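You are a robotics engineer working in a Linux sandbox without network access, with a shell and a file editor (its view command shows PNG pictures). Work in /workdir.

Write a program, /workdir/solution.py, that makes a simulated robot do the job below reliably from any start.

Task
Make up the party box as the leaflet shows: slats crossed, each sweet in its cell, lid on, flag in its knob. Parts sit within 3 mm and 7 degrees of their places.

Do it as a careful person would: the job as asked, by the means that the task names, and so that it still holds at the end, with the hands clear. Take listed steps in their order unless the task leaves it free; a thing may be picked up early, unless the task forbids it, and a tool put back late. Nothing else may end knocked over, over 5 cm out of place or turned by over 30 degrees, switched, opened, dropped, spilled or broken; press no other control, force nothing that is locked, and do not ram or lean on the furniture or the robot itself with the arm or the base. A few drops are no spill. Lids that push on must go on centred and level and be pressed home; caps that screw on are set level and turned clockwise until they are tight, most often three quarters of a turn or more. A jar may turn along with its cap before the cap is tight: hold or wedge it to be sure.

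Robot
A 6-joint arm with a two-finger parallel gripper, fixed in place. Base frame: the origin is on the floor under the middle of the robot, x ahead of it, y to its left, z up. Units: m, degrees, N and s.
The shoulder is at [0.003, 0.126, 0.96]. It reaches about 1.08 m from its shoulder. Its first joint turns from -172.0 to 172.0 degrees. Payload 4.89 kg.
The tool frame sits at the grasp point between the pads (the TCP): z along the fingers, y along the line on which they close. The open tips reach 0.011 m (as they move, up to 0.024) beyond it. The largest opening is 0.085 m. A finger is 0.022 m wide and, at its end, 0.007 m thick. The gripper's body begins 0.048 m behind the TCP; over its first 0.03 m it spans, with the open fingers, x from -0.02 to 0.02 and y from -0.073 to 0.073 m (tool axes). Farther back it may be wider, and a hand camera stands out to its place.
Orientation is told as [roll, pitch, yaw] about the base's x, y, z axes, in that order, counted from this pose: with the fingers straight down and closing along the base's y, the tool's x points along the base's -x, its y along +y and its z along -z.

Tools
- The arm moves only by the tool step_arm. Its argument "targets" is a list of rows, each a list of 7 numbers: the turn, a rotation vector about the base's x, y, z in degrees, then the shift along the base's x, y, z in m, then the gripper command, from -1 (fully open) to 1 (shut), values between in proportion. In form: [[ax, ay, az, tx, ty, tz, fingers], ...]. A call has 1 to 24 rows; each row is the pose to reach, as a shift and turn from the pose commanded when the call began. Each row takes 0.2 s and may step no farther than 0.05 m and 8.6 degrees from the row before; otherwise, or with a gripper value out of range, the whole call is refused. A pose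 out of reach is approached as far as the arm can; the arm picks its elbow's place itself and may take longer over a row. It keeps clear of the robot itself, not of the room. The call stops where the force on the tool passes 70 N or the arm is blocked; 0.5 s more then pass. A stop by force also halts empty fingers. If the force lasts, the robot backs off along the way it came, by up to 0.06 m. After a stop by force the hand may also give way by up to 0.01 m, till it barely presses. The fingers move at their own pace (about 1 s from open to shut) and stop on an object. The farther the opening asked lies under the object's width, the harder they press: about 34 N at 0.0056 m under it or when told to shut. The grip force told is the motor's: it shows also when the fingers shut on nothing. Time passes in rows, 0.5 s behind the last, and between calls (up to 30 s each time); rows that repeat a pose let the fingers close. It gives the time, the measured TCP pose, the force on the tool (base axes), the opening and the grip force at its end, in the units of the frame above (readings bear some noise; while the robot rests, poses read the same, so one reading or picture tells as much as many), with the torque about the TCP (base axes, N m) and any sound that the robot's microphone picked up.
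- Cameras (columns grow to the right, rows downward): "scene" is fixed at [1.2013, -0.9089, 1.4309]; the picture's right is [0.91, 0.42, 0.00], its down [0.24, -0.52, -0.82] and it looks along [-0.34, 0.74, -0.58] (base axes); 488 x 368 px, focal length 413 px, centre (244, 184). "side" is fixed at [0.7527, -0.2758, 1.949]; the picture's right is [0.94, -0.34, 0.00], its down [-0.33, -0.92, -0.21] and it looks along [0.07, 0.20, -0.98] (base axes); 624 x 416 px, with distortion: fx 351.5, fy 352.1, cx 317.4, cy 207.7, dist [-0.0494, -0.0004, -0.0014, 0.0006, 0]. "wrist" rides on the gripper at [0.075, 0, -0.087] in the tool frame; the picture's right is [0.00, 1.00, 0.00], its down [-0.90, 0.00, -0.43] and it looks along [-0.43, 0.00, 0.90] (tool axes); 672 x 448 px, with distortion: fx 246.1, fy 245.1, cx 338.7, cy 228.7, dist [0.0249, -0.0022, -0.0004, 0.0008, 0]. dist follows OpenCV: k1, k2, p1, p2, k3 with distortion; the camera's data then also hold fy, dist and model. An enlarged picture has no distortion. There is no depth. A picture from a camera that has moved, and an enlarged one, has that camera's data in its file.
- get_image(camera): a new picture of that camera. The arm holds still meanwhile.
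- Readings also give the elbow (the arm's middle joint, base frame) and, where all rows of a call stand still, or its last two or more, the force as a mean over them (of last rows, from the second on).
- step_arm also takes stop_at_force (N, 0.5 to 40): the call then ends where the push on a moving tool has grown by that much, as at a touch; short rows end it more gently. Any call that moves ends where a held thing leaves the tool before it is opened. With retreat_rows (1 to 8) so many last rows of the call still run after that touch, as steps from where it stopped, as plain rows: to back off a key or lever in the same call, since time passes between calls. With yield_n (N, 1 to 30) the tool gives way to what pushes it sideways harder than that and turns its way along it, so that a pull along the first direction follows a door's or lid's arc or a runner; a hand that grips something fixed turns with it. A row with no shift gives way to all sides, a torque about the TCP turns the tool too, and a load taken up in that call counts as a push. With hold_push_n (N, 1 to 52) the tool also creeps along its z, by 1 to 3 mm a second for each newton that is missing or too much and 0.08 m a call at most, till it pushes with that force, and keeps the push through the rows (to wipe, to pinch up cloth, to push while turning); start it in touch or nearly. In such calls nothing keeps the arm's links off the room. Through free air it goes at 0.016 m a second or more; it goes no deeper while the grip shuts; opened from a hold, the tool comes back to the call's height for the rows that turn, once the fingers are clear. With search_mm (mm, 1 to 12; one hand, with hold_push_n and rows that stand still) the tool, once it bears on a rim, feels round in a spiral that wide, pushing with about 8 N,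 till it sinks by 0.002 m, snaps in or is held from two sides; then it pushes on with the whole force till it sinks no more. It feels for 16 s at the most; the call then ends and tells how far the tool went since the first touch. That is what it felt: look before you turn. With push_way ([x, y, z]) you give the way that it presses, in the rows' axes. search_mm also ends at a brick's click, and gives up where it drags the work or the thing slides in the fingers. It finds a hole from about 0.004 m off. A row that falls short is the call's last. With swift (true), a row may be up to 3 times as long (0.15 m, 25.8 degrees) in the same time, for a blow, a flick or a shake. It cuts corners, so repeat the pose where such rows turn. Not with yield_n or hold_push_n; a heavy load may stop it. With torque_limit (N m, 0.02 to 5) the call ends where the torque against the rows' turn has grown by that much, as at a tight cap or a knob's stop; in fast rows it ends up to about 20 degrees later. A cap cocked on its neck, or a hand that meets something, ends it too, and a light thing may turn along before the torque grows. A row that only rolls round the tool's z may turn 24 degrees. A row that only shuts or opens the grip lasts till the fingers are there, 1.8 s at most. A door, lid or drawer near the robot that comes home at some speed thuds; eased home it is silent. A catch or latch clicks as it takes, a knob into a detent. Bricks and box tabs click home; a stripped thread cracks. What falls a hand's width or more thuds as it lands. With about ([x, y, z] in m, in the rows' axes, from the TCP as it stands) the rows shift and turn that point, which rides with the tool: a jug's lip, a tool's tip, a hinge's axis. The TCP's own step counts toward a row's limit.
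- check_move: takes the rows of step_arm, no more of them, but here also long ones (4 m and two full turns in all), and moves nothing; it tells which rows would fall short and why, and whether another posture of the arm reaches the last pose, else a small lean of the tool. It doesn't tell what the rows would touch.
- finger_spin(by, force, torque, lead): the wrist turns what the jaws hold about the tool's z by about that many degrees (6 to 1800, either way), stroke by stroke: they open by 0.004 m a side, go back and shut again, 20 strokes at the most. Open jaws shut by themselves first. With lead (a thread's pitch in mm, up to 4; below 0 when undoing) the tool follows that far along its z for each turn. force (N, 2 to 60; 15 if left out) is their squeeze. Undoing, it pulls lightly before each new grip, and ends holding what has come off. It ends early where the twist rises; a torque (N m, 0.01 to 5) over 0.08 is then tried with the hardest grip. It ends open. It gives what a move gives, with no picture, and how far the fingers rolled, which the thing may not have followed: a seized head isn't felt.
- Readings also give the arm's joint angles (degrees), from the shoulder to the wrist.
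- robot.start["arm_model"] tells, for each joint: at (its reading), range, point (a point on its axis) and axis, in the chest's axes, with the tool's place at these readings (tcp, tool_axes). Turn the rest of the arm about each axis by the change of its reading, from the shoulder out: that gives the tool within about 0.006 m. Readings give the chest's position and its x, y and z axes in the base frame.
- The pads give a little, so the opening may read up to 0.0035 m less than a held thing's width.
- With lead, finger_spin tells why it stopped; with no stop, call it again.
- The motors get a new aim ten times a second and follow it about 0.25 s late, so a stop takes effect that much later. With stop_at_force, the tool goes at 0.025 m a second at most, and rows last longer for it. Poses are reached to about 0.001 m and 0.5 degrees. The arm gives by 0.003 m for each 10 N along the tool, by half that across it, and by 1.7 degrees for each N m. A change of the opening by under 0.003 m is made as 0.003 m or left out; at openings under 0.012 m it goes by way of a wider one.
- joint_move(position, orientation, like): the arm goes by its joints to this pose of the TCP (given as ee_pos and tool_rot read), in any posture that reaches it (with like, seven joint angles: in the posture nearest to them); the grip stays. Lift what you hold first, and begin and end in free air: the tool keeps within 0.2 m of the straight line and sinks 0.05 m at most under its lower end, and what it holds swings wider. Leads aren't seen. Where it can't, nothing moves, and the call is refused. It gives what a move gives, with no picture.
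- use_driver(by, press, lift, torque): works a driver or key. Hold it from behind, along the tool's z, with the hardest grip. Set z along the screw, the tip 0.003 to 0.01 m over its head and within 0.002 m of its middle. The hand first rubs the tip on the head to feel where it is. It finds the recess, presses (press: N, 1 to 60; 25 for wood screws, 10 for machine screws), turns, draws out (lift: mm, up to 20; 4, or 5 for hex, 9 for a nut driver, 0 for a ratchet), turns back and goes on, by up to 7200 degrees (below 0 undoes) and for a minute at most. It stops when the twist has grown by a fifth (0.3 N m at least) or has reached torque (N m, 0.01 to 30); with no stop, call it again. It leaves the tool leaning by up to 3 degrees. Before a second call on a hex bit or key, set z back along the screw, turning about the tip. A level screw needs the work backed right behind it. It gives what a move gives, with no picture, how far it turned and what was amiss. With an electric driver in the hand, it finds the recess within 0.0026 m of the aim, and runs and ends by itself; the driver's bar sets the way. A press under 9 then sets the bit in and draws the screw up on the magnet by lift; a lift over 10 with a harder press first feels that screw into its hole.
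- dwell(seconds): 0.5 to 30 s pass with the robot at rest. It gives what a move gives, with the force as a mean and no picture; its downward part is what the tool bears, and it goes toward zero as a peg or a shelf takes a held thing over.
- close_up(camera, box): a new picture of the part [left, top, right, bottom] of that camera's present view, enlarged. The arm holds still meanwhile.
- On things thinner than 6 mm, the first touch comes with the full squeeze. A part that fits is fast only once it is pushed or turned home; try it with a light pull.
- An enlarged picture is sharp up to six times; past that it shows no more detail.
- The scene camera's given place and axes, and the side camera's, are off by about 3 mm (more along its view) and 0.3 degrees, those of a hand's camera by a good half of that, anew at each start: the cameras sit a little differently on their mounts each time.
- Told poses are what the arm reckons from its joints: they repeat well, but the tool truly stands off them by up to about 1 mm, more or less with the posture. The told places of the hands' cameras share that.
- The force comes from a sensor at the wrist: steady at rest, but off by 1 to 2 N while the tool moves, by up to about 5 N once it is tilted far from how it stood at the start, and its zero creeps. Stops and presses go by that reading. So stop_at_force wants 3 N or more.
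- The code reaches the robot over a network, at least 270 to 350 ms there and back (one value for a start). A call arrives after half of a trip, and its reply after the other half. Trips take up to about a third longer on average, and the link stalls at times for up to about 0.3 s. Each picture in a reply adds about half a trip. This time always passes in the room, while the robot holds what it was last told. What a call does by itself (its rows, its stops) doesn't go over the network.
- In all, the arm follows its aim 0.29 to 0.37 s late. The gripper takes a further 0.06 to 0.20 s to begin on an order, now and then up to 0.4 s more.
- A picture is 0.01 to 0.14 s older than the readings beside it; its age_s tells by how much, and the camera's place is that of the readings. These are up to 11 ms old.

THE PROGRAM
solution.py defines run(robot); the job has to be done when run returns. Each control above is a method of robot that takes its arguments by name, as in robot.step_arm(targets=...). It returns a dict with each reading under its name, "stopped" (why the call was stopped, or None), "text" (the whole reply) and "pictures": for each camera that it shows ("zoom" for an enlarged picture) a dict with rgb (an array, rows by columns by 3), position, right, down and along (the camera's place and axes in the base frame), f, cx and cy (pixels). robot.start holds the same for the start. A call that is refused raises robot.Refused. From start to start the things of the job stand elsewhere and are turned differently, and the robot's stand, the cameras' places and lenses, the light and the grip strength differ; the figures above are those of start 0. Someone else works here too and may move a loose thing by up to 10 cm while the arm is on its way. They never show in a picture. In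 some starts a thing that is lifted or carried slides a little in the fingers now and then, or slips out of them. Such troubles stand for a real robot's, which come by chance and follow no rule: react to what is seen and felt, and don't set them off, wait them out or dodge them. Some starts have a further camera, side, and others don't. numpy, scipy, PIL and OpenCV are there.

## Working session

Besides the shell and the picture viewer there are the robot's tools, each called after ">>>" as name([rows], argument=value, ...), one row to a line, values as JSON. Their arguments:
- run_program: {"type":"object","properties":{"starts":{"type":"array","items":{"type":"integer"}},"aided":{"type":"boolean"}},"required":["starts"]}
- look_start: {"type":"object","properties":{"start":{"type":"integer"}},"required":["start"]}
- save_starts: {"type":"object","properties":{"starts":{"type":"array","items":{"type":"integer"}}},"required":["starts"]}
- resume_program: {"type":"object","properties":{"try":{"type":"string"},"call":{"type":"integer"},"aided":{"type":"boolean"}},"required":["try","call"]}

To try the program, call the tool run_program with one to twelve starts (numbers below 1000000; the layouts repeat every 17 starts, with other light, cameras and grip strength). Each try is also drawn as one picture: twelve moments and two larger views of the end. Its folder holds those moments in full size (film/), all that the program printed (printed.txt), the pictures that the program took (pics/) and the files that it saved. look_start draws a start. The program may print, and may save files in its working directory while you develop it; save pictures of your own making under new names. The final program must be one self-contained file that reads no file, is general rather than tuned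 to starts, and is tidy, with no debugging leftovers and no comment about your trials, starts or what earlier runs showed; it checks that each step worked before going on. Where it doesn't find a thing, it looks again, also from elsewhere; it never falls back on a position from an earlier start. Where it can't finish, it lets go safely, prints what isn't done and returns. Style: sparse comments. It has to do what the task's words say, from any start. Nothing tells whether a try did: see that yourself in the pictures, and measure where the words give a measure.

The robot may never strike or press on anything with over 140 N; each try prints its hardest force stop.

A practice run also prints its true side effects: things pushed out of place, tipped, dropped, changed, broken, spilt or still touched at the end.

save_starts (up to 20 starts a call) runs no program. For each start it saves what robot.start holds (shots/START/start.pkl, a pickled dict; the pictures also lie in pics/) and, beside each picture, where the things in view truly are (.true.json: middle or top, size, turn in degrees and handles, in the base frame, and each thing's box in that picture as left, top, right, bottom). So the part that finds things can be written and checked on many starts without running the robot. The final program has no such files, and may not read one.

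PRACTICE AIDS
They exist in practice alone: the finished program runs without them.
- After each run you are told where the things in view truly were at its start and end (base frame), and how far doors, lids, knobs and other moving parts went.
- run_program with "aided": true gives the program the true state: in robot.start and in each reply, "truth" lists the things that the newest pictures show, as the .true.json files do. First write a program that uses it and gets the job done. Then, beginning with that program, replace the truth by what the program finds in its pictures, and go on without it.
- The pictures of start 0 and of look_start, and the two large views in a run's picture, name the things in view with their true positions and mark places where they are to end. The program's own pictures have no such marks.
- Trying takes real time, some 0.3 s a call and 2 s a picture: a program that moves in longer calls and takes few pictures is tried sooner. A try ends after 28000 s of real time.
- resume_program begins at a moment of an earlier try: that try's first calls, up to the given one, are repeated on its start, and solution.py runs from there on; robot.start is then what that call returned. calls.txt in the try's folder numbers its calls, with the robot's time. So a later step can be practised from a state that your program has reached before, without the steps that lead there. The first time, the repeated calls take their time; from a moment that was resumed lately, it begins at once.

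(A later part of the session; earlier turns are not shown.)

>>> run_program(starts=[215,216,218,219,220,225], aided=false)

```text
start 215: the program ran to its end; ended at 1160 s after 479 calls; force stops 0; side effects: none; picture: runs/074_start215/film.png
truly, at the start (base frame, m): divider slat middle [0.86, 0.165, 0.764], turned -180.0 degrees; divider slat middle [0.86, 0.205, 0.764], turned -180.0 degrees; divider slat middle [0.86, 0.245, 0.764], turned -180.0 degrees; divider slat middle [0.86, 0.285, 0.764], turned -180.0 degrees; chocolate sweet middle [1.049, 0.079, 0.769], turned -154.0 degrees; chocolate sweet middle [0.92, 0.12, 0.769], turned 167.0 degrees; chocolate sweet middle [0.764, 0.028, 0.769], turned 117.0 degrees; chocolate sweet middle [0.959, -0.286, 0.769], turned -136.0 degrees; coconut sweet middle [1.086, -0.081, 0.757], turned 127.0 degrees; coconut sweet middle [0.85, 0.025, 0.769], turned 90.0 degrees; peanut fudge middle [0.92, 0.025, 0.768], turned 90.0 degrees; peanut fudge middle [0.772, -0.049, 0.768], turned 110.0 degrees; strawberry sweet middle [0.787, 0.121, 0.769], turned -163.0 degrees; window lid middle [0.874, -0.489, 0.785], turned 125.0 degrees; little flag middle [0.81, -0.292, 0.794], turned 90.0 degrees; sweets leaflet middle [0.61, -0.13, 0.873], turned 90.0 degrees
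truly, at the end (base frame, m): divider slat middle [0.954, -0.127, 0.77], turned -90.0 degrees; divider slat middle [0.897, -0.128, 0.77], turned -90.0 degrees; divider slat middle [0.926, -0.099, 0.77], turned -180.0 degrees; divider slat middle [0.926, -0.156, 0.77], turned -180.0 degrees; chocolate sweet middle [0.983, -0.184, 0.775], turned -152.0 degrees; chocolate sweet middle [0.871, -0.186, 0.775], turned -168.0 degrees; chocolate sweet middle [0.87, -0.072, 0.775], turned 131.0 degrees; chocolate sweet middle [0.984, -0.071, 0.775], turned -106.0 degrees; coconut sweet middle [0.983, -0.127, 0.775], turned 129.0 degrees; coconut sweet middle [0.871, -0.128, 0.775], turned 110.0 degrees; peanut fudge middle [0.927, -0.071, 0.774], turned 97.0 degrees; peanut fudge middle [0.927, -0.185, 0.774], turned 108.0 degrees; strawberry sweet middle [0.928, -0.127, 0.775], turned 170.0 degrees; window lid middle [0.927, -0.127, 0.791], turned 90.0 degrees; little flag middle [0.927, -0.126, 0.849], turned 90.0 degrees; sweets leaflet middle [0.613, -0.131, 0.873], turned 90.0 degrees
The party box is made up.

start 216: the program ran to its end; ended at 1117 s after 457 calls; force stops 0; side effects: none; picture: runs/074_start216/film.png
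truly, at the start (base frame, m): divider slat middle [0.86, 0.165, 0.764], turned 180.0 degrees; divider slat middle [0.86, 0.205, 0.764], turned 180.0 degrees; divider slat middle [0.86, 0.245, 0.764], turned 180.0 degrees; divider slat middle [0.86, 0.285, 0.764], turned 180.0 degrees; chocolate sweet middle [1.072, -0.046, 0.757], turned 99.0 degrees; chocolate sweet middle [0.908, 0.125, 0.769], turned 101.0 degrees; chocolate sweet middle [0.78, -0.045, 0.769], turned 29.0 degrees; chocolate sweet middle [1.002, -0.422, 0.769], turned -40.0 degrees; coconut sweet middle [1.094, 0.044, 0.757], turned 166.0 degrees; coconut sweet middle [0.864, 0.024, 0.769], turned 125.0 degrees; peanut fudge middle [0.92, 0.025, 0.768], turned 90.0 degrees; peanut fudge middle [0.748, 0.102, 0.768], turned -143.0 degrees; strawberry sweet middle [0.85, 0.095, 0.769], turned 90.0 degrees; window lid middle [0.85, -0.45, 0.785], turned 90.0 degrees; little flag middle [0.81, -0.293, 0.794], turned 90.0 degrees; yellow t-shirt middle [0.612, 0.246, 0.772], its own corners (two of the hem, then the upper outer ends) [[0.691, 0.25, 0.741], [0.619, 0.242, 0.741], [0.563, 0.344, 0.741], [0.667, 0.169, 0.741]], the middle of its top edge [0.528, 0.269, 0.745], 20% lying open
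truly, at the end (base frame, m): divider slat middle [0.898, -0.131, 0.77], turned -90.0 degrees; divider slat middle [0.955, -0.132, 0.77], turned 90.0 degrees; divider slat middle [0.927, -0.102, 0.77], turned 180.0 degrees; divider slat middle [0.927, -0.161, 0.77], turned 180.0 degrees; chocolate sweet middle [0.985, -0.076, 0.775], turned 101.0 degrees; chocolate sweet middle [0.871, -0.187, 0.775], turned 124.0 degrees; chocolate sweet middle [0.871, -0.075, 0.775], turned 31.0 degrees; chocolate sweet middle [0.983, -0.188, 0.775], turned -33.0 degrees; coconut sweet middle [0.985, -0.132, 0.775], turned -125.0 degrees; coconut sweet middle [0.872, -0.131, 0.775], turned 77.0 degrees; peanut fudge middle [0.927, -0.188, 0.774], turned 174.0 degrees; peanut fudge middle [0.927, -0.076, 0.774], turned -164.0 degrees; strawberry sweet middle [0.927, -0.132, 0.775], turned 47.0 degrees; window lid middle [0.927, -0.13, 0.791], turned 90.0 degrees; little flag middle [0.927, -0.132, 0.849], turned 90.0 degrees; sweets leaflet middle [0.608, -0.131, 0.873], turned 90.0 degrees
The party box is made up.

start 218: the program ran to its end; ended at 1016 s after 420 calls; force stops 0; side effects: none; picture: runs/074_start218/film.png
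truly, at the start (base frame, m): divider slat middle [0.81, 0.115, 0.764], turned -180.0 degrees; divider slat middle [0.81, 0.155, 0.764], turned -180.0 degrees; divider slat middle [0.81, 0.195, 0.764], turned -180.0 degrees; divider slat middle [0.81, 0.235, 0.764], turned -180.0 degrees; chocolate sweet middle [0.964, 0.028, 0.769], turned 69.0 degrees; chocolate sweet middle [0.794, -0.023, 0.769], turned 30.0 degrees; chocolate sweet middle [0.695, -0.073, 0.769], turned -160.0 degrees; chocolate sweet middle [0.852, -0.359, 0.769], turned 56.0 degrees; coconut sweet middle [1.035, 0.069, 0.757], turned -19.0 degrees; coconut sweet middle [0.763, 0.286, 0.757], turned -13.0 degrees; peanut fudge middle [0.87, -0.025, 0.768], turned 90.0 degrees; peanut fudge middle [0.782, 0.054, 0.768], turned -147.0 degrees; strawberry sweet middle [0.86, 0.279, 0.757], turned -29.0 degrees; window lid middle [0.845, -0.545, 0.785], turned 126.0 degrees; little flag middle [0.76, -0.342, 0.794], turned 90.0 degrees; sweets leaflet middle [0.56, -0.18, 0.873], turned 90.0 degrees
truly, at the end (base frame, m): divider slat middle [0.847, -0.181, 0.77], turned 90.0 degrees; divider slat middle [0.904, -0.181, 0.77], turned 90.0 degrees; divider slat middle [0.876, -0.21, 0.77], turned -180.0 degrees; divider slat middle [0.876, -0.153, 0.77], turned -180.0 degrees; chocolate sweet middle [0.933, -0.238, 0.775], turned 36.0 degrees; chocolate sweet middle [0.82, -0.237, 0.775], turned -10.0 degrees; chocolate sweet middle [0.932, -0.125, 0.775], turned -162.0 degrees; chocolate sweet middle [0.819, -0.127, 0.775], turned 56.0 degrees; coconut sweet middle [0.932, -0.181, 0.775], turned -34.0 degrees; coconut sweet middle [0.82, -0.182, 0.775], turned 67.0 degrees; peanut fudge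 middle [0.875, -0.125, 0.774], turned 76.0 degrees; peanut fudge middle [0.876, -0.238, 0.774], turned -156.0 degrees; strawberry sweet middle [0.876, -0.182, 0.775], turned -24.0 degrees; window lid middle [0.876, -0.181, 0.791], turned 90.0 degrees; little flag middle [0.876, -0.183, 0.849], turned 90.0 degrees; sweets box middle [0.876, -0.181, 0.768], turned 90.0 degrees
The party box is made up.

start 219: the program ran to its end; ended at 1233 s after 473 calls; force stops 0; side effects: none; picture: runs/074_start219/film.png
truly, at the start (base frame, m): divider slat middle [0.76, 0.015, 0.764], turned -180.0 degrees; divider slat middle [0.76, 0.055, 0.764], turned -180.0 degrees; divider slat middle [0.76, 0.095, 0.764], turned -180.0 degrees; divider slat middle [0.76, 0.135, 0.764], turned -180.0 degrees; chocolate sweet middle [0.835, -0.44, 0.769], turned -155.0 degrees; chocolate sweet middle [0.694, 0.186, 0.757], turned -92.0 degrees; chocolate sweet middle [0.729, -0.092, 0.769], turned -166.0 degrees; chocolate sweet middle [0.93, -0.503, 0.769], turned 1.0 degrees; coconut sweet middle [0.944, -0.064, 0.769], turned -62.0 degrees; coconut sweet middle [0.676, -0.201, 0.769], turned 106.0 degrees; peanut fudge middle [0.832, -0.098, 0.768], turned -153.0 degrees; peanut fudge middle [0.733, -0.025, 0.768], turned -9.0 degrees; strawberry sweet middle [0.796, 0.186, 0.757], turned 60.0 degrees; window lid middle [0.753, -0.635, 0.785], turned 153.0 degrees; little flag middle [0.71, -0.442, 0.794], turned 90.0 degrees; sweets leaflet middle [0.51, -0.28, 0.873], turned 90.0 degrees
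truly, at the end (base frame, m): divider slat middle [0.8, -0.28, 0.77], turned 91.0 degrees; divider slat middle [0.856, -0.28, 0.77], turned -89.0 degrees; divider slat middle [0.827, -0.251, 0.77], turned -179.0 degrees; divider slat middle [0.828, -0.308, 0.77], turned -180.0 degrees; chocolate sweet middle [0.883, -0.223, 0.775], turned -162.0 degrees; chocolate sweet middle [0.772, -0.335, 0.775], turned -85.0 degrees; chocolate sweet middle [0.884, -0.336, 0.775], turned -168.0 degrees; chocolate sweet middle [0.771, -0.224, 0.775], turned 14.0 degrees; coconut sweet middle [0.884, -0.279, 0.775], turned -103.0 degrees; coconut sweet middle [0.771, -0.28, 0.775], turned 124.0 degrees; peanut fudge middle [0.828, -0.335, 0.774], turned -128.0 degrees; peanut fudge middle [0.827, -0.223, 0.774], turned -24.0 degrees; strawberry sweet middle [0.827, -0.28, 0.775], turned 69.0 degrees; window lid middle [0.827, -0.279, 0.791], turned -179.0 degrees; little flag middle [0.827, -0.278, 0.849], turned 91.0 degrees; sweets leaflet middle [0.508, -0.281, 0.873], turned 90.0 degrees
Starting over from what is there: the strawberry has moved
The party box is made up.

start 220: the program ran to its end; ended at 1107 s after 443 calls; force stops 0; side effects: none; picture: runs/074_start220/film.png
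truly, at the start (base frame, m): divider slat middle [0.81, 0.065, 0.764], turned 180.0 degrees; divider slat middle [0.81, 0.105, 0.764], turned 180.0 degrees; divider slat middle [0.81, 0.145, 0.764], turned 180.0 degrees; divider slat middle [0.81, 0.185, 0.764], turned 180.0 degrees; chocolate sweet middle [1.018, -0.097, 0.757], turned 152.0 degrees; chocolate sweet middle [0.728, 0.237, 0.757], turned 89.0 degrees; chocolate sweet middle [0.723, -0.128, 0.769], turned -41.0 degrees; chocolate sweet middle [0.956, -0.506, 0.769], turned 48.0 degrees; coconut sweet middle [1.032, -0.171, 0.757], turned 129.0 degrees; coconut sweet middle [0.813, -0.07, 0.769], turned -26.0 degrees; peanut fudge middle [0.742, 0.027, 0.768], turned -12.0 degrees; peanut fudge middle [0.787, 0.245, 0.756], turned -89.0 degrees; strawberry sweet middle [0.819, -0.007, 0.769], turned -57.0 degrees; window lid middle [0.757, -0.584, 0.785], turned -123.0 degrees; little flag middle [0.76, -0.393, 0.794], turned 90.0 degrees; yellow t-shirt middle [0.562, 0.146, 0.772], its own corners (two of the hem, then the upper outer ends) [[0.641, 0.15, 0.741], [0.569, 0.142, 0.741], [0.513, 0.244, 0.741], [0.617, 0.069, 0.741]], the middle of its top edge [0.478, 0.169, 0.745], 20% lying open
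truly, at the end (base frame, m): divider slat middle [0.849, -0.229, 0.77], turned -90.0 degrees; divider slat middle [0.905, -0.229, 0.77], turned 90.0 degrees; divider slat middle [0.877, -0.201, 0.77], turned 180.0 degrees; divider slat middle [0.877, -0.257, 0.77], turned 180.0 degrees; chocolate sweet middle [0.933, -0.286, 0.775], turned 165.0 degrees; chocolate sweet middle [0.934, -0.173, 0.775], turned 107.0 degrees; chocolate sweet middle [0.821, -0.173, 0.775], turned -12.0 degrees; chocolate sweet middle [0.82, -0.286, 0.775], turned 94.0 degrees; coconut sweet middle [0.82, -0.229, 0.775], turned 157.0 degrees; coconut sweet middle [0.934, -0.23, 0.775], turned -79.0 degrees; peanut fudge middle [0.877, -0.285, 0.774], turned 42.0 degrees; peanut fudge middle [0.877, -0.173, 0.774], turned -57.0 degrees; strawberry sweet middle [0.878, -0.229, 0.775], turned -81.0 degrees; window lid middle [0.877, -0.229, 0.791], turned -90.0 degrees; little flag middle [0.877, -0.228, 0.849], turned 90.0 degrees; sweets leaflet middle [0.556, -0.23, 0.873], turned 90.0 degrees
The party box is made up.

start 225: the program ran to its end; ended at 1123 s after 454 calls; force stops 0; side effects: none; picture: runs/074_start225/film.png
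truly, at the start (base frame, m): divider slat middle [0.76, 0.065, 0.764], turned -180.0 degrees; divider slat middle [0.76, 0.105, 0.764], turned -180.0 degrees; divider slat middle [0.76, 0.145, 0.764], turned -180.0 degrees; divider slat middle [0.76, 0.185, 0.764], turned -180.0 degrees; chocolate sweet middle [0.904, -0.051, 0.769], turned 4.0 degrees; chocolate sweet middle [0.825, 0.017, 0.769], turned 73.0 degrees; chocolate sweet middle [0.694, -0.102, 0.769], turned 165.0 degrees; chocolate sweet middle [0.947, -0.371, 0.769], turned -158.0 degrees; coconut sweet middle [0.926, 0.007, 0.769], turned -105.0 degrees; coconut sweet middle [0.75, -0.075, 0.769], turned 90.0 degrees; peanut fudge middle [0.82, -0.075, 0.768], turned 90.0 degrees; peanut fudge middle [0.645, 0.006, 0.768], turned -2.0 degrees; strawberry sweet middle [0.75, -0.005, 0.769], turned 90.0 degrees; window lid middle [0.862, -0.553, 0.785], turned -112.0 degrees; little flag middle [0.71, -0.392, 0.794], turned 90.0 degrees; sweets leaflet middle [0.51, -0.23, 0.873], turned 90.0 degrees
truly, at the end (base frame, m): divider slat middle [0.856, -0.228, 0.77], turned -90.0 degrees; divider slat middle [0.799, -0.228, 0.77], turned -90.0 degrees; divider slat middle [0.827, -0.2, 0.77], turned -180.0 degrees; divider slat middle [0.827, -0.256, 0.77], turned -180.0 degrees; chocolate sweet middle [0.771, -0.284, 0.775], turned 32.0 degrees; chocolate sweet middle [0.883, -0.284, 0.775], turned 75.0 degrees; chocolate sweet middle [0.882, -0.172, 0.775], turned -168.0 degrees; chocolate sweet middle [0.771, -0.172, 0.775], turned 157.0 degrees; coconut sweet middle [0.883, -0.228, 0.775], turned 169.0 degrees; coconut sweet middle [0.77, -0.229, 0.775], turned 92.0 degrees; peanut fudge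 middle [0.827, -0.284, 0.774], turned 79.0 degrees; peanut fudge middle [0.827, -0.172, 0.774], turned -71.0 degrees; strawberry sweet middle [0.827, -0.229, 0.775], turned 71.0 degrees; window lid middle [0.827, -0.228, 0.791], turned -90.0 degrees; little flag middle [0.827, -0.23, 0.849], turned 90.0 degrees; sweets box middle [0.827, -0.228, 0.768], turned 90.0 degrees
Starting over from what is there: the chocolate could not be gripped
Starting over from what is there: the chocolate could not be gripped
The party box is made up.
```

```bash
cd /workdir; md5sum solution.py; diff -r src src_074 && echo same; ls runs | tail -8; for r in runs/074_*; do echo $r; cmp $r/solution.py solution.py; cat $r/printed.txt; done
```

```text
f7dccf692b188a84134b8c2805155a98  solution.py
same
072_start209
073_start209
074_start215
074_start216
074_start218
074_start219
074_start220
074_start225
runs/074_start215
The party box is made up.
runs/074_start216
The party box is made up.
runs/074_start218
The party box is made up.
runs/074_start219
Starting over from what is there: the strawberry has moved
The party box is made up.
runs/074_start220
The party box is made up.
runs/074_start225
Starting over from what is there: the chocolate could not be gripped
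Starting over from what is there: the chocolate could not be gripped
The party box is made up.
```

View /workdir/runs/074_start225/film.png

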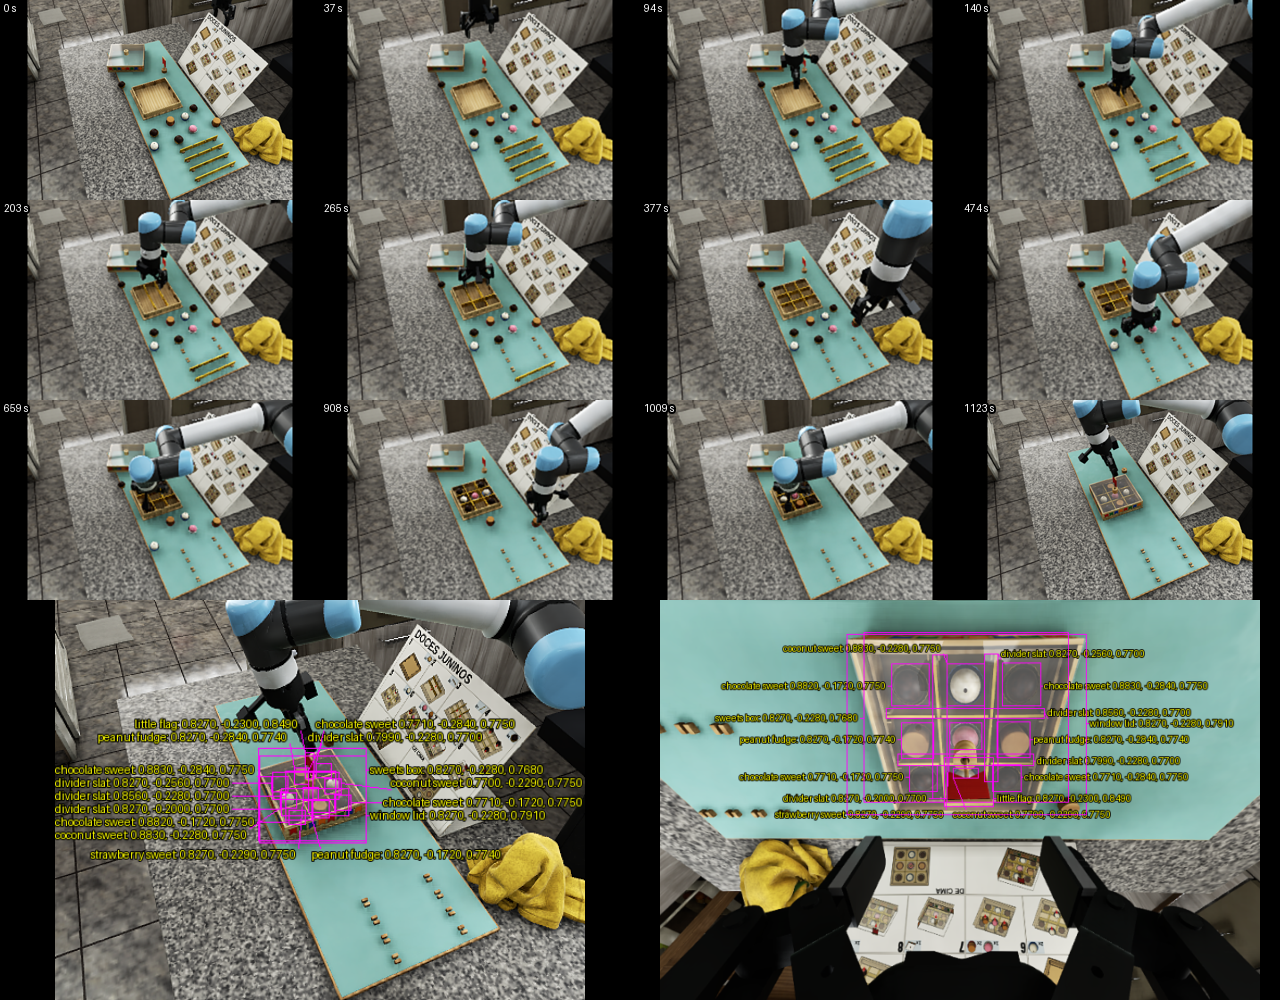

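>>> run_program(starts=[221,222,223,224,226,227], aided=false)

```text
start 221: the program ran to its end; ended at 1194 s after 462 calls; force stops 0; side effects: none; picture: runs/075_start221/film.png
truly, at the start (base frame, m): divider slat middle [0.76, 0.165, 0.764], turned 180.0 degrees; divider slat middle [0.76, 0.205, 0.764], turned 180.0 degrees; divider slat middle [0.76, 0.245, 0.764], turned 180.0 degrees; divider slat middle [0.76, 0.285, 0.764], turned 180.0 degrees; chocolate sweet middle [0.996, -0.081, 0.756], turned -71.0 degrees; chocolate sweet middle [0.668, -0.059, 0.769], turned 89.0 degrees; chocolate sweet middle [0.833, 0.082, 0.769], turned -92.0 degrees; chocolate sweet middle [0.889, -0.318, 0.769], turned -67.0 degrees; coconut sweet middle [0.905, 0.088, 0.769], turned -165.0 degrees; coconut sweet middle [0.682, 0.006, 0.769], turned -168.0 degrees; peanut fudge middle [0.754, 0.017, 0.768], turned 59.0 degrees; peanut fudge middle [0.641, 0.125, 0.768], turned -5.0 degrees; strawberry sweet middle [0.767, 0.08, 0.769], turned -91.0 degrees; window lid middle [0.764, -0.491, 0.785], turned 87.0 degrees; little flag middle [0.71, -0.293, 0.794], turned 90.0 degrees; yellow t-shirt middle [0.512, 0.246, 0.772], its own corners (two of the hem, then the upper outer ends) [[0.591, 0.25, 0.741], [0.519, 0.242, 0.741], [0.463, 0.344, 0.741], [0.567, 0.169, 0.741]], the middle of its top edge [0.428, 0.269, 0.745], 20% lying open
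truly, at the end (base frame, m): divider slat middle [0.854, -0.13, 0.77], turned 90.0 degrees; divider slat middle [0.798, -0.13, 0.77], turned -90.0 degrees; divider slat middle [0.826, -0.102, 0.77], turned -180.0 degrees; divider slat middle [0.826, -0.158, 0.77], turned -180.0 degrees; chocolate sweet middle [0.77, -0.186, 0.775], turned 138.0 degrees; chocolate sweet middle [0.883, -0.185, 0.775], turned 75.0 degrees; chocolate sweet middle [0.882, -0.074, 0.775], turned -93.0 degrees; chocolate sweet middle [0.77, -0.074, 0.775], turned -53.0 degrees; coconut sweet middle [0.77, -0.13, 0.775], turned 160.0 degrees; coconut sweet middle [0.882, -0.13, 0.775], turned 119.0 degrees; peanut fudge middle [0.826, -0.074, 0.774], turned 12.0 degrees; peanut fudge middle [0.827, -0.185, 0.774], turned 26.0 degrees; strawberry sweet middle [0.826, -0.129, 0.775], turned -102.0 degrees; window lid middle [0.827, -0.13, 0.791], turned 90.0 degrees; little flag middle [0.828, -0.129, 0.849], turned 90.0 degrees; sweets box middle [0.826, -0.13, 0.768], turned 90.0 degrees
Starting over from what is there: the chocolate is not where it was
The party box is made up.

start 222: the program ran to its end; ended at 1223 s after 454 calls; force stops 0; side effects: none; picture: runs/075_start222/film.png
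truly, at the start (base frame, m): divider slat middle [0.76, 0.115, 0.764], turned -180.0 degrees; divider slat middle [0.76, 0.155, 0.764], turned -180.0 degrees; divider slat middle [0.76, 0.195, 0.764], turned -180.0 degrees; divider slat middle [0.76, 0.235, 0.764], turned -180.0 degrees; chocolate sweet middle [0.981, 0.054, 0.757], turned -83.0 degrees; chocolate sweet middle [0.747, 0.308, 0.757], turned 112.0 degrees; chocolate sweet middle [0.682, -0.086, 0.769], turned 13.0 degrees; chocolate sweet middle [0.815, -0.327, 0.769], turned -124.0 degrees; coconut sweet middle [0.975, -0.101, 0.757], turned 178.0 degrees; coconut sweet middle [0.766, 0.028, 0.769], turned 95.0 degrees; peanut fudge middle [0.83, -0.032, 0.768], turned 71.0 degrees; peanut fudge middle [0.68, 0.045, 0.768], turned 90.0 degrees; strawberry sweet middle [0.661, -0.02, 0.769], turned -3.0 degrees; window lid middle [0.797, -0.508, 0.785], turned 29.0 degrees; little flag middle [0.71, -0.342, 0.794], turned 90.0 degrees; sweets leaflet middle [0.51, -0.18, 0.873], turned 90.0 degrees
truly, at the end (base frame, m): divider slat middle [0.856, -0.181, 0.77], turned 90.0 degrees; divider slat middle [0.8, -0.18, 0.77], turned -90.0 degrees; divider slat middle [0.828, -0.152, 0.77], turned 180.0 degrees; divider slat middle [0.828, -0.209, 0.77], turned 180.0 degrees; chocolate sweet middle [0.884, -0.237, 0.775], turned -12.0 degrees; chocolate sweet middle [0.772, -0.237, 0.775], turned 126.0 degrees; chocolate sweet middle [0.772, -0.125, 0.775], turned 44.0 degrees; chocolate sweet middle [0.884, -0.124, 0.775], turned -165.0 degrees; coconut sweet middle [0.774, -0.18, 0.775], turned -170.0 degrees; coconut sweet middle [0.885, -0.18, 0.775], turned 12.0 degrees; peanut fudge middle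 [0.828, -0.124, 0.774], turned 79.0 degrees; peanut fudge middle [0.828, -0.237, 0.774], turned 128.0 degrees; strawberry sweet middle [0.828, -0.181, 0.775], turned 32.0 degrees; window lid middle [0.828, -0.179, 0.791], turned 0.0 degrees; little flag middle [0.828, -0.181, 0.849], turned 91.0 degrees; sweets box middle [0.828, -0.181, 0.768], turned 90.0 degrees
Starting over from what is there: the chocolate has moved
The party box is made up.

start 223: the program ran to its end; ended at 1628 s after 619 calls; force stops 0; side effects: none; picture: runs/075_start223/film.png
truly, at the start (base frame, m): divider slat middle [0.81, 0.065, 0.764], turned 180.0 degrees; divider slat middle [0.81, 0.105, 0.764], turned 180.0 degrees; divider slat middle [0.81, 0.145, 0.764], turned 180.0 degrees; divider slat middle [0.81, 0.185, 0.764], turned 180.0 degrees; chocolate sweet middle [0.917, -0.379, 0.769], turned -96.0 degrees; chocolate sweet middle [0.88, -0.088, 0.769], turned -117.0 degrees; chocolate sweet middle [0.693, -0.058, 0.769], turned 76.0 degrees; chocolate sweet middle [1.046, -0.149, 0.757], turned 69.0 degrees; coconut sweet middle [0.91, -0.015, 0.769], turned 142.0 degrees; coconut sweet middle [0.813, -0.077, 0.769], turned 8.0 degrees; peanut fudge middle [0.798, 0.0, 0.768], turned -163.0 degrees; peanut fudge middle [0.71, 0.006, 0.768], turned 166.0 degrees; strawberry sweet middle [0.719, -0.127, 0.769], turned -93.0 degrees; window lid middle [0.825, -0.584, 0.785], turned 162.0 degrees; little flag middle [0.76, -0.393, 0.794], turned 90.0 degrees; sweets leaflet middle [0.56, -0.23, 0.873], turned 90.0 degrees
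truly, at the end (base frame, m): divider slat middle [0.906, -0.232, 0.77], turned 90.0 degrees; divider slat middle [0.849, -0.232, 0.77], turned 90.0 degrees; divider slat middle [0.877, -0.261, 0.77], turned 180.0 degrees; divider slat middle [0.877, -0.204, 0.77], turned 180.0 degrees; chocolate sweet middle [0.823, -0.288, 0.775], turned -81.0 degrees; chocolate sweet middle [0.935, -0.176, 0.775], turned -146.0 degrees; chocolate sweet middle [0.823, -0.176, 0.775], turned 72.0 degrees; chocolate sweet middle [0.934, -0.288, 0.775], turned -35.0 degrees; coconut sweet middle [0.934, -0.233, 0.775], turned 113.0 degrees; coconut sweet middle [0.823, -0.231, 0.775], turned 34.0 degrees; peanut fudge middle [0.878, -0.176, 0.774], turned -158.0 degrees; peanut fudge middle [0.878, -0.289, 0.774], turned 168.0 degrees; strawberry sweet middle [0.877, -0.232, 0.775], turned -124.0 degrees; window lid middle [0.879, -0.231, 0.791], turned 180.0 degrees; little flag middle [0.878, -0.23, 0.849], turned 90.0 degrees; sweets leaflet middle [0.56, -0.23, 0.873], turned 90.0 degrees
Starting over from what is there: it slipped out of the fingers
Starting over from what is there: it slipped out of the fingers
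Starting over from what is there: it slipped out of the fingers
Starting over from what is there: it slipped out of the fingers
The party box is made up.

start 224: the program ran to its end; ended at 1064 s after 446 calls; force stops 0; side effects: none; picture: runs/075_start224/film.png
truly, at the start (base frame, m): divider slat middle [0.76, 0.165, 0.764], turned 180.0 degrees; divider slat middle [0.76, 0.205, 0.764], turned 180.0 degrees; divider slat middle [0.76, 0.245, 0.764], turned 180.0 degrees; divider slat middle [0.76, 0.285, 0.764], turned 180.0 degrees; chocolate sweet middle [0.76, -0.262, 0.769], turned -98.0 degrees; chocolate sweet middle [0.749, 0.349, 0.757], turned 173.0 degrees; chocolate sweet middle [0.68, 0.025, 0.769], turned 90.0 degrees; chocolate sweet middle [0.891, 0.018, 0.769], turned -48.0 degrees; coconut sweet middle [0.97, 0.053, 0.757], turned 156.0 degrees; coconut sweet middle [0.75, 0.025, 0.769], turned 90.0 degrees; peanut fudge middle [0.82, 0.025, 0.768], turned 90.0 degrees; peanut fudge middle [0.647, 0.107, 0.768], turned 126.0 degrees; strawberry sweet middle [0.75, 0.095, 0.769], turned 90.0 degrees; window lid middle [0.834, -0.464, 0.785], turned 64.0 degrees; little flag middle [0.71, -0.293, 0.794], turned 90.0 degrees; yellow t-shirt middle [0.512, 0.246, 0.772], its own corners (two of the hem, then the upper outer ends) [[0.591, 0.25, 0.741], [0.519, 0.242, 0.741], [0.463, 0.344, 0.741], [0.567, 0.169, 0.741]], the middle of its top edge [0.428, 0.269, 0.745], 20% lying open
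truly, at the end (base frame, m): divider slat middle [0.855, -0.13, 0.77], turned 90.0 degrees; divider slat middle [0.799, -0.13, 0.77], turned -90.0 degrees; divider slat middle [0.827, -0.158, 0.77], turned 180.0 degrees; divider slat middle [0.827, -0.102, 0.77], turned 180.0 degrees; chocolate sweet middle [0.884, -0.075, 0.775], turned -68.0 degrees; chocolate sweet middle [0.772, -0.074, 0.775], turned -164.0 degrees; chocolate sweet middle [0.883, -0.186, 0.775], turned 89.0 degrees; chocolate sweet middle [0.772, -0.186, 0.775], turned -10.0 degrees; coconut sweet middle [0.773, -0.131, 0.775], turned 169.0 degrees; coconut sweet middle [0.884, -0.13, 0.775], turned 37.0 degrees; peanut fudge middle [0.827, -0.187, 0.774], turned 57.0 degrees; peanut fudge middle [0.828, -0.075, 0.774], turned 136.0 degrees; strawberry sweet middle [0.828, -0.13, 0.775], turned 56.0 degrees; window lid middle [0.827, -0.131, 0.791], turned 90.0 degrees; little flag middle [0.827, -0.129, 0.849], turned 90.0 degrees; sweets box middle [0.827, -0.13, 0.768], turned 90.0 degrees
The party box is made up.

start 226: the program ran to its end; ended at 1411 s after 535 calls; force stops 0; side effects: none; picture: runs/075_start226/film.png
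truly, at the start (base frame, m): divider slat middle [0.71, 0.065, 0.764], turned -180.0 degrees; divider slat middle [0.71, 0.105, 0.764], turned -180.0 degrees; divider slat middle [0.71, 0.145, 0.764], turned -180.0 degrees; divider slat middle [0.71, 0.185, 0.764], turned -180.0 degrees; chocolate sweet middle [0.918, -0.014, 0.757], turned -20.0 degrees; chocolate sweet middle [0.761, -0.055, 0.769], turned -62.0 degrees; chocolate sweet middle [0.678, -0.055, 0.769], turned 1.0 degrees; chocolate sweet middle [0.944, -0.27, 0.756], turned -58.0 degrees; coconut sweet middle [0.936, -0.152, 0.756], turned -147.0 degrees; coconut sweet middle [0.625, -0.154, 0.769], turned 164.0 degrees; peanut fudge middle [0.72, 0.006, 0.768], turned 2.0 degrees; peanut fudge middle [0.642, 0.026, 0.768], turned -92.0 degrees; strawberry sweet middle [0.705, 0.259, 0.757], turned -139.0 degrees; window lid middle [0.738, -0.585, 0.785], turned 2.0 degrees; little flag middle [0.66, -0.392, 0.794], turned 90.0 degrees; sweets leaflet middle [0.457, -0.214, 0.873], turned 90.0 degrees
truly, at the end (base frame, m): divider slat middle [0.806, -0.23, 0.77], turned -90.0 degrees; divider slat middle [0.749, -0.23, 0.77], turned 90.0 degrees; divider slat middle [0.777, -0.202, 0.77], turned -180.0 degrees; divider slat middle [0.777, -0.258, 0.77], turned -180.0 degrees; chocolate sweet middle [0.832, -0.174, 0.775], turned -17.0 degrees; chocolate sweet middle [0.833, -0.286, 0.775], turned -34.0 degrees; chocolate sweet middle [0.721, -0.287, 0.775], turned 14.0 degrees; chocolate sweet middle [0.72, -0.174, 0.775], turned -41.0 degrees; coconut sweet middle [0.721, -0.229, 0.775], turned -55.0 degrees; coconut sweet middle [0.832, -0.23, 0.775], turned 102.0 degrees; peanut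 fudge middle [0.777, -0.286, 0.774], turned -30.0 degrees; peanut fudge middle [0.777, -0.175, 0.774], turned -79.0 degrees; strawberry sweet middle [0.777, -0.23, 0.775], turned -147.0 degrees; window lid middle [0.776, -0.229, 0.791], turned 0.0 degrees; little flag middle [0.776, -0.228, 0.849], turned 90.0 degrees; sweets leaflet middle [0.457, -0.214, 0.873], turned 90.0 degrees
Starting over from what is there: the coconut is not where it was
The party box is made up.

start 227: the program ran to its end; ended at 5186 s after 1589 calls; force stops 0; side effects: sweets leaflet on the floor; picture: runs/075_start227/film.png
truly, at the start (base frame, m): divider slat middle [0.81, 0.115, 0.764], turned -180.0 degrees; divider slat middle [0.81, 0.155, 0.764], turned -180.0 degrees; divider slat middle [0.81, 0.195, 0.764], turned -180.0 degrees; divider slat middle [0.81, 0.235, 0.764], turned -180.0 degrees; chocolate sweet middle [1.041, 0.067, 0.756], turned 98.0 degrees; chocolate sweet middle [0.775, 0.311, 0.757], turned -11.0 degrees; chocolate sweet middle [0.693, -0.076, 0.769], turned 161.0 degrees; chocolate sweet middle [0.966, -0.414, 0.769], turned -125.0 degrees; coconut sweet middle [1.029, -0.037, 0.757], turned -105.0 degrees; coconut sweet middle [0.814, -0.013, 0.769], turned 14.0 degrees; peanut fudge middle [0.877, -0.045, 0.768], turned -12.0 degrees; peanut fudge middle [0.745, -0.011, 0.768], turned 122.0 degrees; strawberry sweet middle [0.84, 0.316, 0.757], turned -49.0 degrees; window lid middle [0.822, -0.507, 0.785], turned 173.0 degrees; little flag middle [0.76, -0.342, 0.794], turned 90.0 degrees; sweets leaflet middle [0.56, -0.18, 0.873], turned 90.0 degrees
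truly, at the end (base frame, m): divider slat middle [0.906, -0.18, 0.77], turned 90.0 degrees; divider slat middle [0.85, -0.18, 0.77], turned -90.0 degrees; divider slat middle [0.878, -0.153, 0.77], turned 180.0 degrees; divider slat middle [0.878, -0.21, 0.77], turned 180.0 degrees; chocolate sweet middle [1.041, 0.067, 0.756], turned 98.0 degrees; chocolate sweet middle [0.934, -0.237, 0.775], turned -55.0 degrees; chocolate sweet middle [0.822, -0.236, 0.775], turned 170.0 degrees; chocolate sweet middle [0.966, -0.414, 0.769], turned -125.0 degrees; coconut sweet middle [1.029, -0.037, 0.757], turned -105.0 degrees; coconut sweet middle [0.814, -0.013, 0.769], turned 14.0 degrees; peanut fudge middle [0.877, -0.045, 0.768], turned -12.0 degrees; peanut fudge middle [0.745, -0.011, 0.768], turned 122.0 degrees; strawberry sweet middle [0.84, 0.316, 0.757], turned -49.0 degrees; window lid middle [0.822, -0.507, 0.785], turned 173.0 degrees; little flag middle [0.76, -0.343, 0.794], turned 90.0 degrees
let is not where it was
Starting over from what is there: the leaflet is not where it was
Starting over from what is there: the leaflet is not where it was
Starting over from what is there: the leaflet is not where it was
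Starting over from what is there: the leaflet is not where it was
Starting over from what is there: the leaflet is not where it was
Starting over from what is there: the leaflet is not where it was
Starting over from what is there: the leaflet is not where it was
Starting over from what is there: the leaflet is not where it was
Starting over from what is there: the leaflet is not where it was
Starting over from what is there: the leaflet is not where it was
Starting over from what is there: the leaflet is not where it was
Starting over from what is there: the leaflet is not where it was
Starting over from what is there: the leaflet is not where it was
Starting over from what is there: the leaflet is not where it was
Starting over from what is there: the leaflet is not where it was
Starting over from what is there: the leaflet is not where it was
Starting over from what is there: the leaflet is not where it was
Starting over from what is there: the leaflet is not where it was
Starting over from what is there: the leaflet is not where it was
Starting over from what is there: the leaflet is not where it was
Starting over from what is there: the leaflet is not where it was
Starting over from what is there: the leaflet is not where it was
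Starting over from what is there: the leaflet is not where it was
Starting over from what is there: the leaflet is not where it was
Starting over from what is there: the leaflet is not where it was
Starting over from what is there: the leaflet is not where it was
Starting over from what is there: the leaflet is not where it was
Starting over from what is there: the leaflet is not where it was
Starting over from what is there: the leaflet is not where it was
Starting over from what is there: the leaflet is not where it was
Starting over from what is there: the leaflet is not where it was
Starting over from what is there: the leaflet is not where it was
Starting over from what is there: the leaflet is not where it was
Starting over from what is there: the leaflet is not where it was
Starting over from what is there: the leaflet is not where it was
Starting over from what is there: the leaflet is not where it was
Not done: chocolate, chocolate, coconut, coconut, strawberry, fudge, fudge, lid, flag, leaflet back
```

View /workdir/runs/075_start227/film.png

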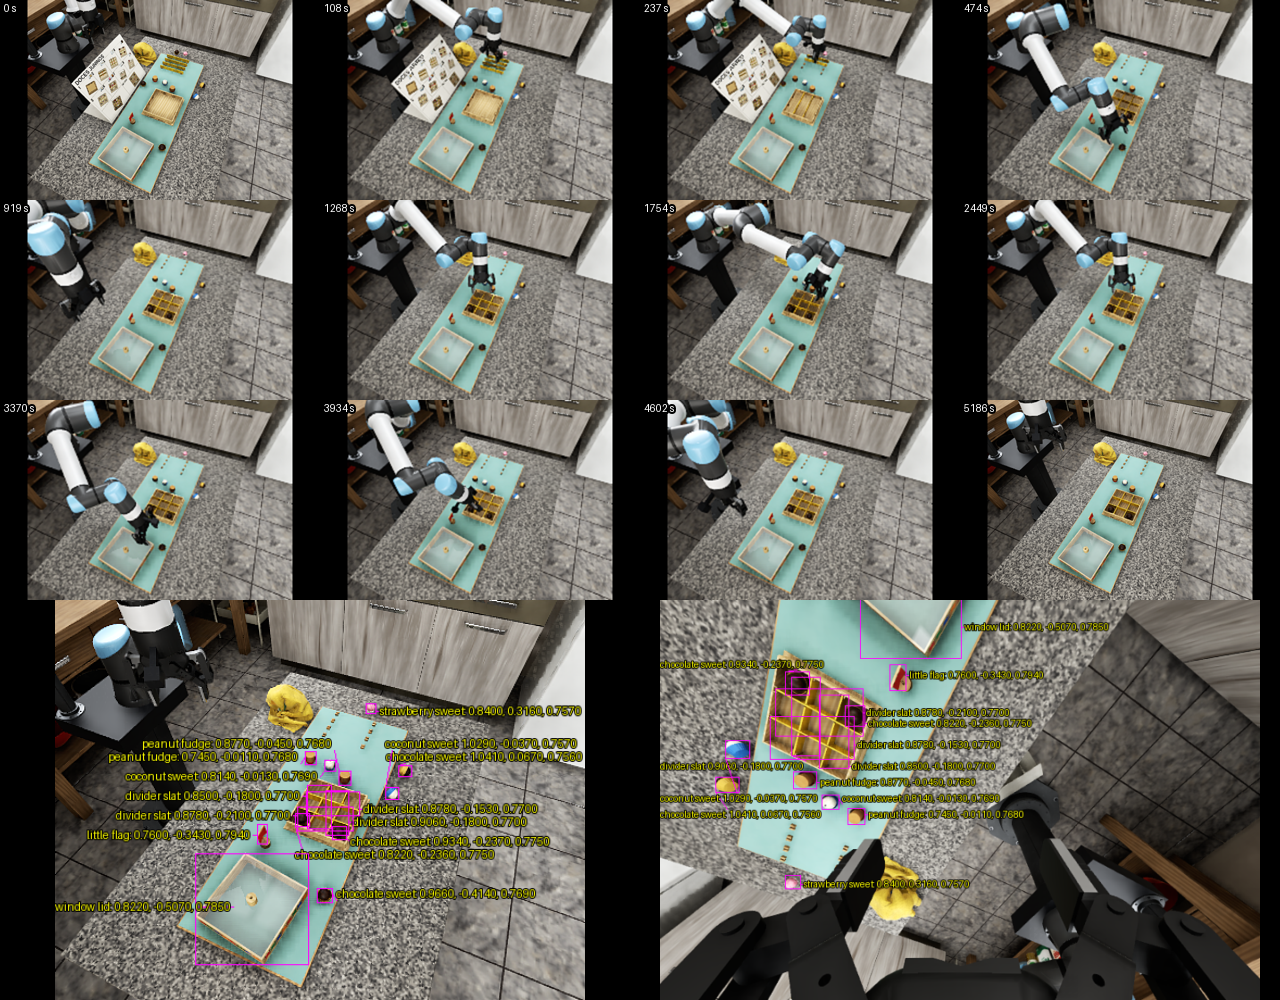

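```bash
cd /workdir; uniq -c runs/075_start227/printed.txt; ls runs/075_start227/pics | grep png | sed -n 1,110p | tr '\n' ' '; sed -n 130,230p runs/075_start227/calls.txt | awk '{printf "%s:%s:%s ", $1,$2,substr($4,1,1)}'; cat mont.py
```

```text
     48 Starting over from what is there: the leaflet is not where it was
      1 Not done: chocolate, chocolate, coconut, coconut, strawberry, fudge, fudge, lid, flag, leaflet back
000_scene.png 000_side.png 000_wrist.png 002_scene.png 004_wrist.png 007_wrist.png 010_wrist.png 013_wrist.png 015_wrist.png 019_wrist.png 022_wrist.png 025_wrist.png 026_zoom.png 028_wrist.png 032_wrist.png 034_wrist.png 039_wrist.png 042_wrist.png 046_wrist.png 049_wrist.png 056_wrist.png 065_wrist.png 069_wrist.png 071_wrist.png 075_wrist.png 078_wrist.png 085_wrist.png 093_wrist.png 097_wrist.png 099_wrist.png 1001_wrist.png 1003_wrist.png 1005_wrist.png 1007_wrist.png 1009_wrist.png 1012_wrist.png 1014_wrist.png 1017_wrist.png 1019_wrist.png 1021_wrist.png 1024_wrist.png 1026_wrist.png 1028_wrist.png 1031_wrist.png 1033_wrist.png 1035_wrist.png 1037_wrist.png 1039_wrist.png 103_wrist.png 1042_wrist.png 1044_wrist.png 1046_wrist.png 1048_wrist.png 1050_wrist.png 1053_wrist.png 1055_wrist.png 1058_wrist.png 105_wrist.png 1062_wrist.png 1064_wrist.png 1066_wrist.png 1068_wrist.png 1070_wrist.png 1074_wrist.png 1076_wrist.png 1078_wrist.png 1080_wrist.png 1082_wrist.png 1085_wrist.png 1087_wrist.png 1090_wrist.png 1094_wrist.png 1096_wrist.png 1098_wrist.png 1100_wrist.png 1102_wrist.png 1105_wrist.png 1107_wrist.png 1109_wrist.png 1112_wrist.png 1114_wrist.png 1118_wrist.png 1120_wrist.png 1122_wrist.png 1126_wrist.png 1128_wrist.png 112_wrist.png 1130_wrist.png 1132_wrist.png 1134_wrist.png 1137_wrist.png 1139_wrist.png 1141_wrist.png 1144_wrist.png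 1146_wrist.png 1149_wrist.png 1151_wrist.png 1153_wrist.png 1156_wrist.png 1158_wrist.png 1160_wrist.png 1162_wrist.png 1164_wrist.png 1166_wrist.png 1168_wrist.png 1170_wrist.png 1172_wrist.png 1174_wrist.png 1178_wrist.png 1180_wrist.png 130:346.3:s 131:348.7:s 132:350.5:s 133:352.8:s 134:355.8:s 135:356.1:g 136:358.6:s 137:361.5:s 138:362.9:s 139:364.5:s 140:365.9:s 141:367.9:s 142:370.2:s 143:370.5:g 144:376.7:s 145:378.9:s 146:379.2:g 147:385.5:s 148:385.8:g 149:391.9:s 150:394.1:s 151:394.4:g 152:398.7:s 153:399.0:g 154:400.4:s 155:402.8:s 156:404.6:s 157:407.1:s 158:411.7:s 159:412.1:g 160:414.6:s 161:417.4:s 162:419.0:s 163:420.6:s 164:422.1:s 165:424.1:s 166:427.2:s 167:427.5:g 168:433.6:s 169:435.9:s 170:436.2:g 171:441.8:s 172:444.4:s 173:446.3:s 174:448.3:s 175:450.3:s 176:452.6:s 177:452.9:g 178:459.0:s 179:461.3:s 180:461.6:g 181:467.2:s 182:467.5:g 183:473.7:s 184:475.1:s 185:475.4:g 186:483.3:s 187:484.9:s 188:485.2:g 189:489.3:s 190:489.6:g 191:491.1:s 192:496.2:s 193:496.5:g 194:500.1:s 195:500.4:g 196:504.4:s 197:504.8:g 198:510.1:s 199:510.4:g 200:514.4:s 201:514.8:g 202:520.8:s 203:524.2:s 204:524.5:g 205:528.5:s 206:528.9:g 207:551.8:s 208:552.1:g 209:558.3:s 210:560.5:s 211:560.8:g 212:568.3:s 213:568.6:g 214:574.8:s 215:576.2:s 216:576.6:g 217:584.5:s 218:586.7:s 219:587.0:g 220:591.1:s 221:591.4:g 222:592.9:s 223:598.8:s 224:600.2:s 225:600.5:g 226:604.5:s 227:604.8:g 228:608.0:s 229:608.4:g 230:613.2:s import sys, cv2, numpy as np
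def mont(files, out, cols=3, w=640):
    ims=[cv2.imread(f) if isinstance(f,str) else f for f in files]
    h=max(int(i.shape[0]*w/i.shape[1]) for i in ims)
    tiles=[]
    for f,i in zip(files,ims):
        r=cv2.resize(i,(w,int(i.shape[0]*w/i.shape[1])),interpolation=cv2.INTER_CUBIC if w>i.shape[1] else cv2.INTER_AREA)
        t=np.zeros((h,w,3),np.uint8); t[:r.shape[0]]=r
        if isinstance(f,str): cv2.putText(t,f.split('/')[-1],(4,14),0,0.5,(0,0,255),1)
        tiles.append(t)
    while len(tiles)%cols: tiles.append(np.zeros_like(tiles[0]))
    cv2.imwrite(out,np.vstack([np.hstack(tiles[i:i+cols]) for i in range(0,len(tiles),cols)]))
if __name__=="__main__":
    mont(sys.argv[4:],sys.argv[1],int(sys.argv[2]),int(sys.argv[3]))
```

```bash
cd /workdir; R=runs/075_start227/pics; ls $R | grep png | awk -F_ '$1>=85 && $1<=190' | sort -n | tr '\n' ' '; ls runs/075_start227/film; python mont.py m1.png 5 300 $(ls $R | grep png | awk -F_ '$1>=112 && $1<=190' | sort -n | sed "s#^#$R/#")
```

```text
085_wrist.png 093_wrist.png 097_wrist.png 099_wrist.png 103_wrist.png 105_wrist.png 112_wrist.png 120_wrist.png 124_wrist.png 126_wrist.png 130_wrist.png 132_wrist.png 139_wrist.png 147_wrist.png 150_wrist.png 152_wrist.png 156_wrist.png 158_wrist.png 165_wrist.png 173_wrist.png 177_wrist.png 179_wrist.png 182_wrist.png 185_wrist.png 00_0s.png
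01_108s.png
02_237s.png
03_474s.png
04_919s.png
05_1268s.png
06_1754s.png
07_2449s.png
08_3370s.png
09_3934s.png
10_4602s.png
11_5186s.png
```

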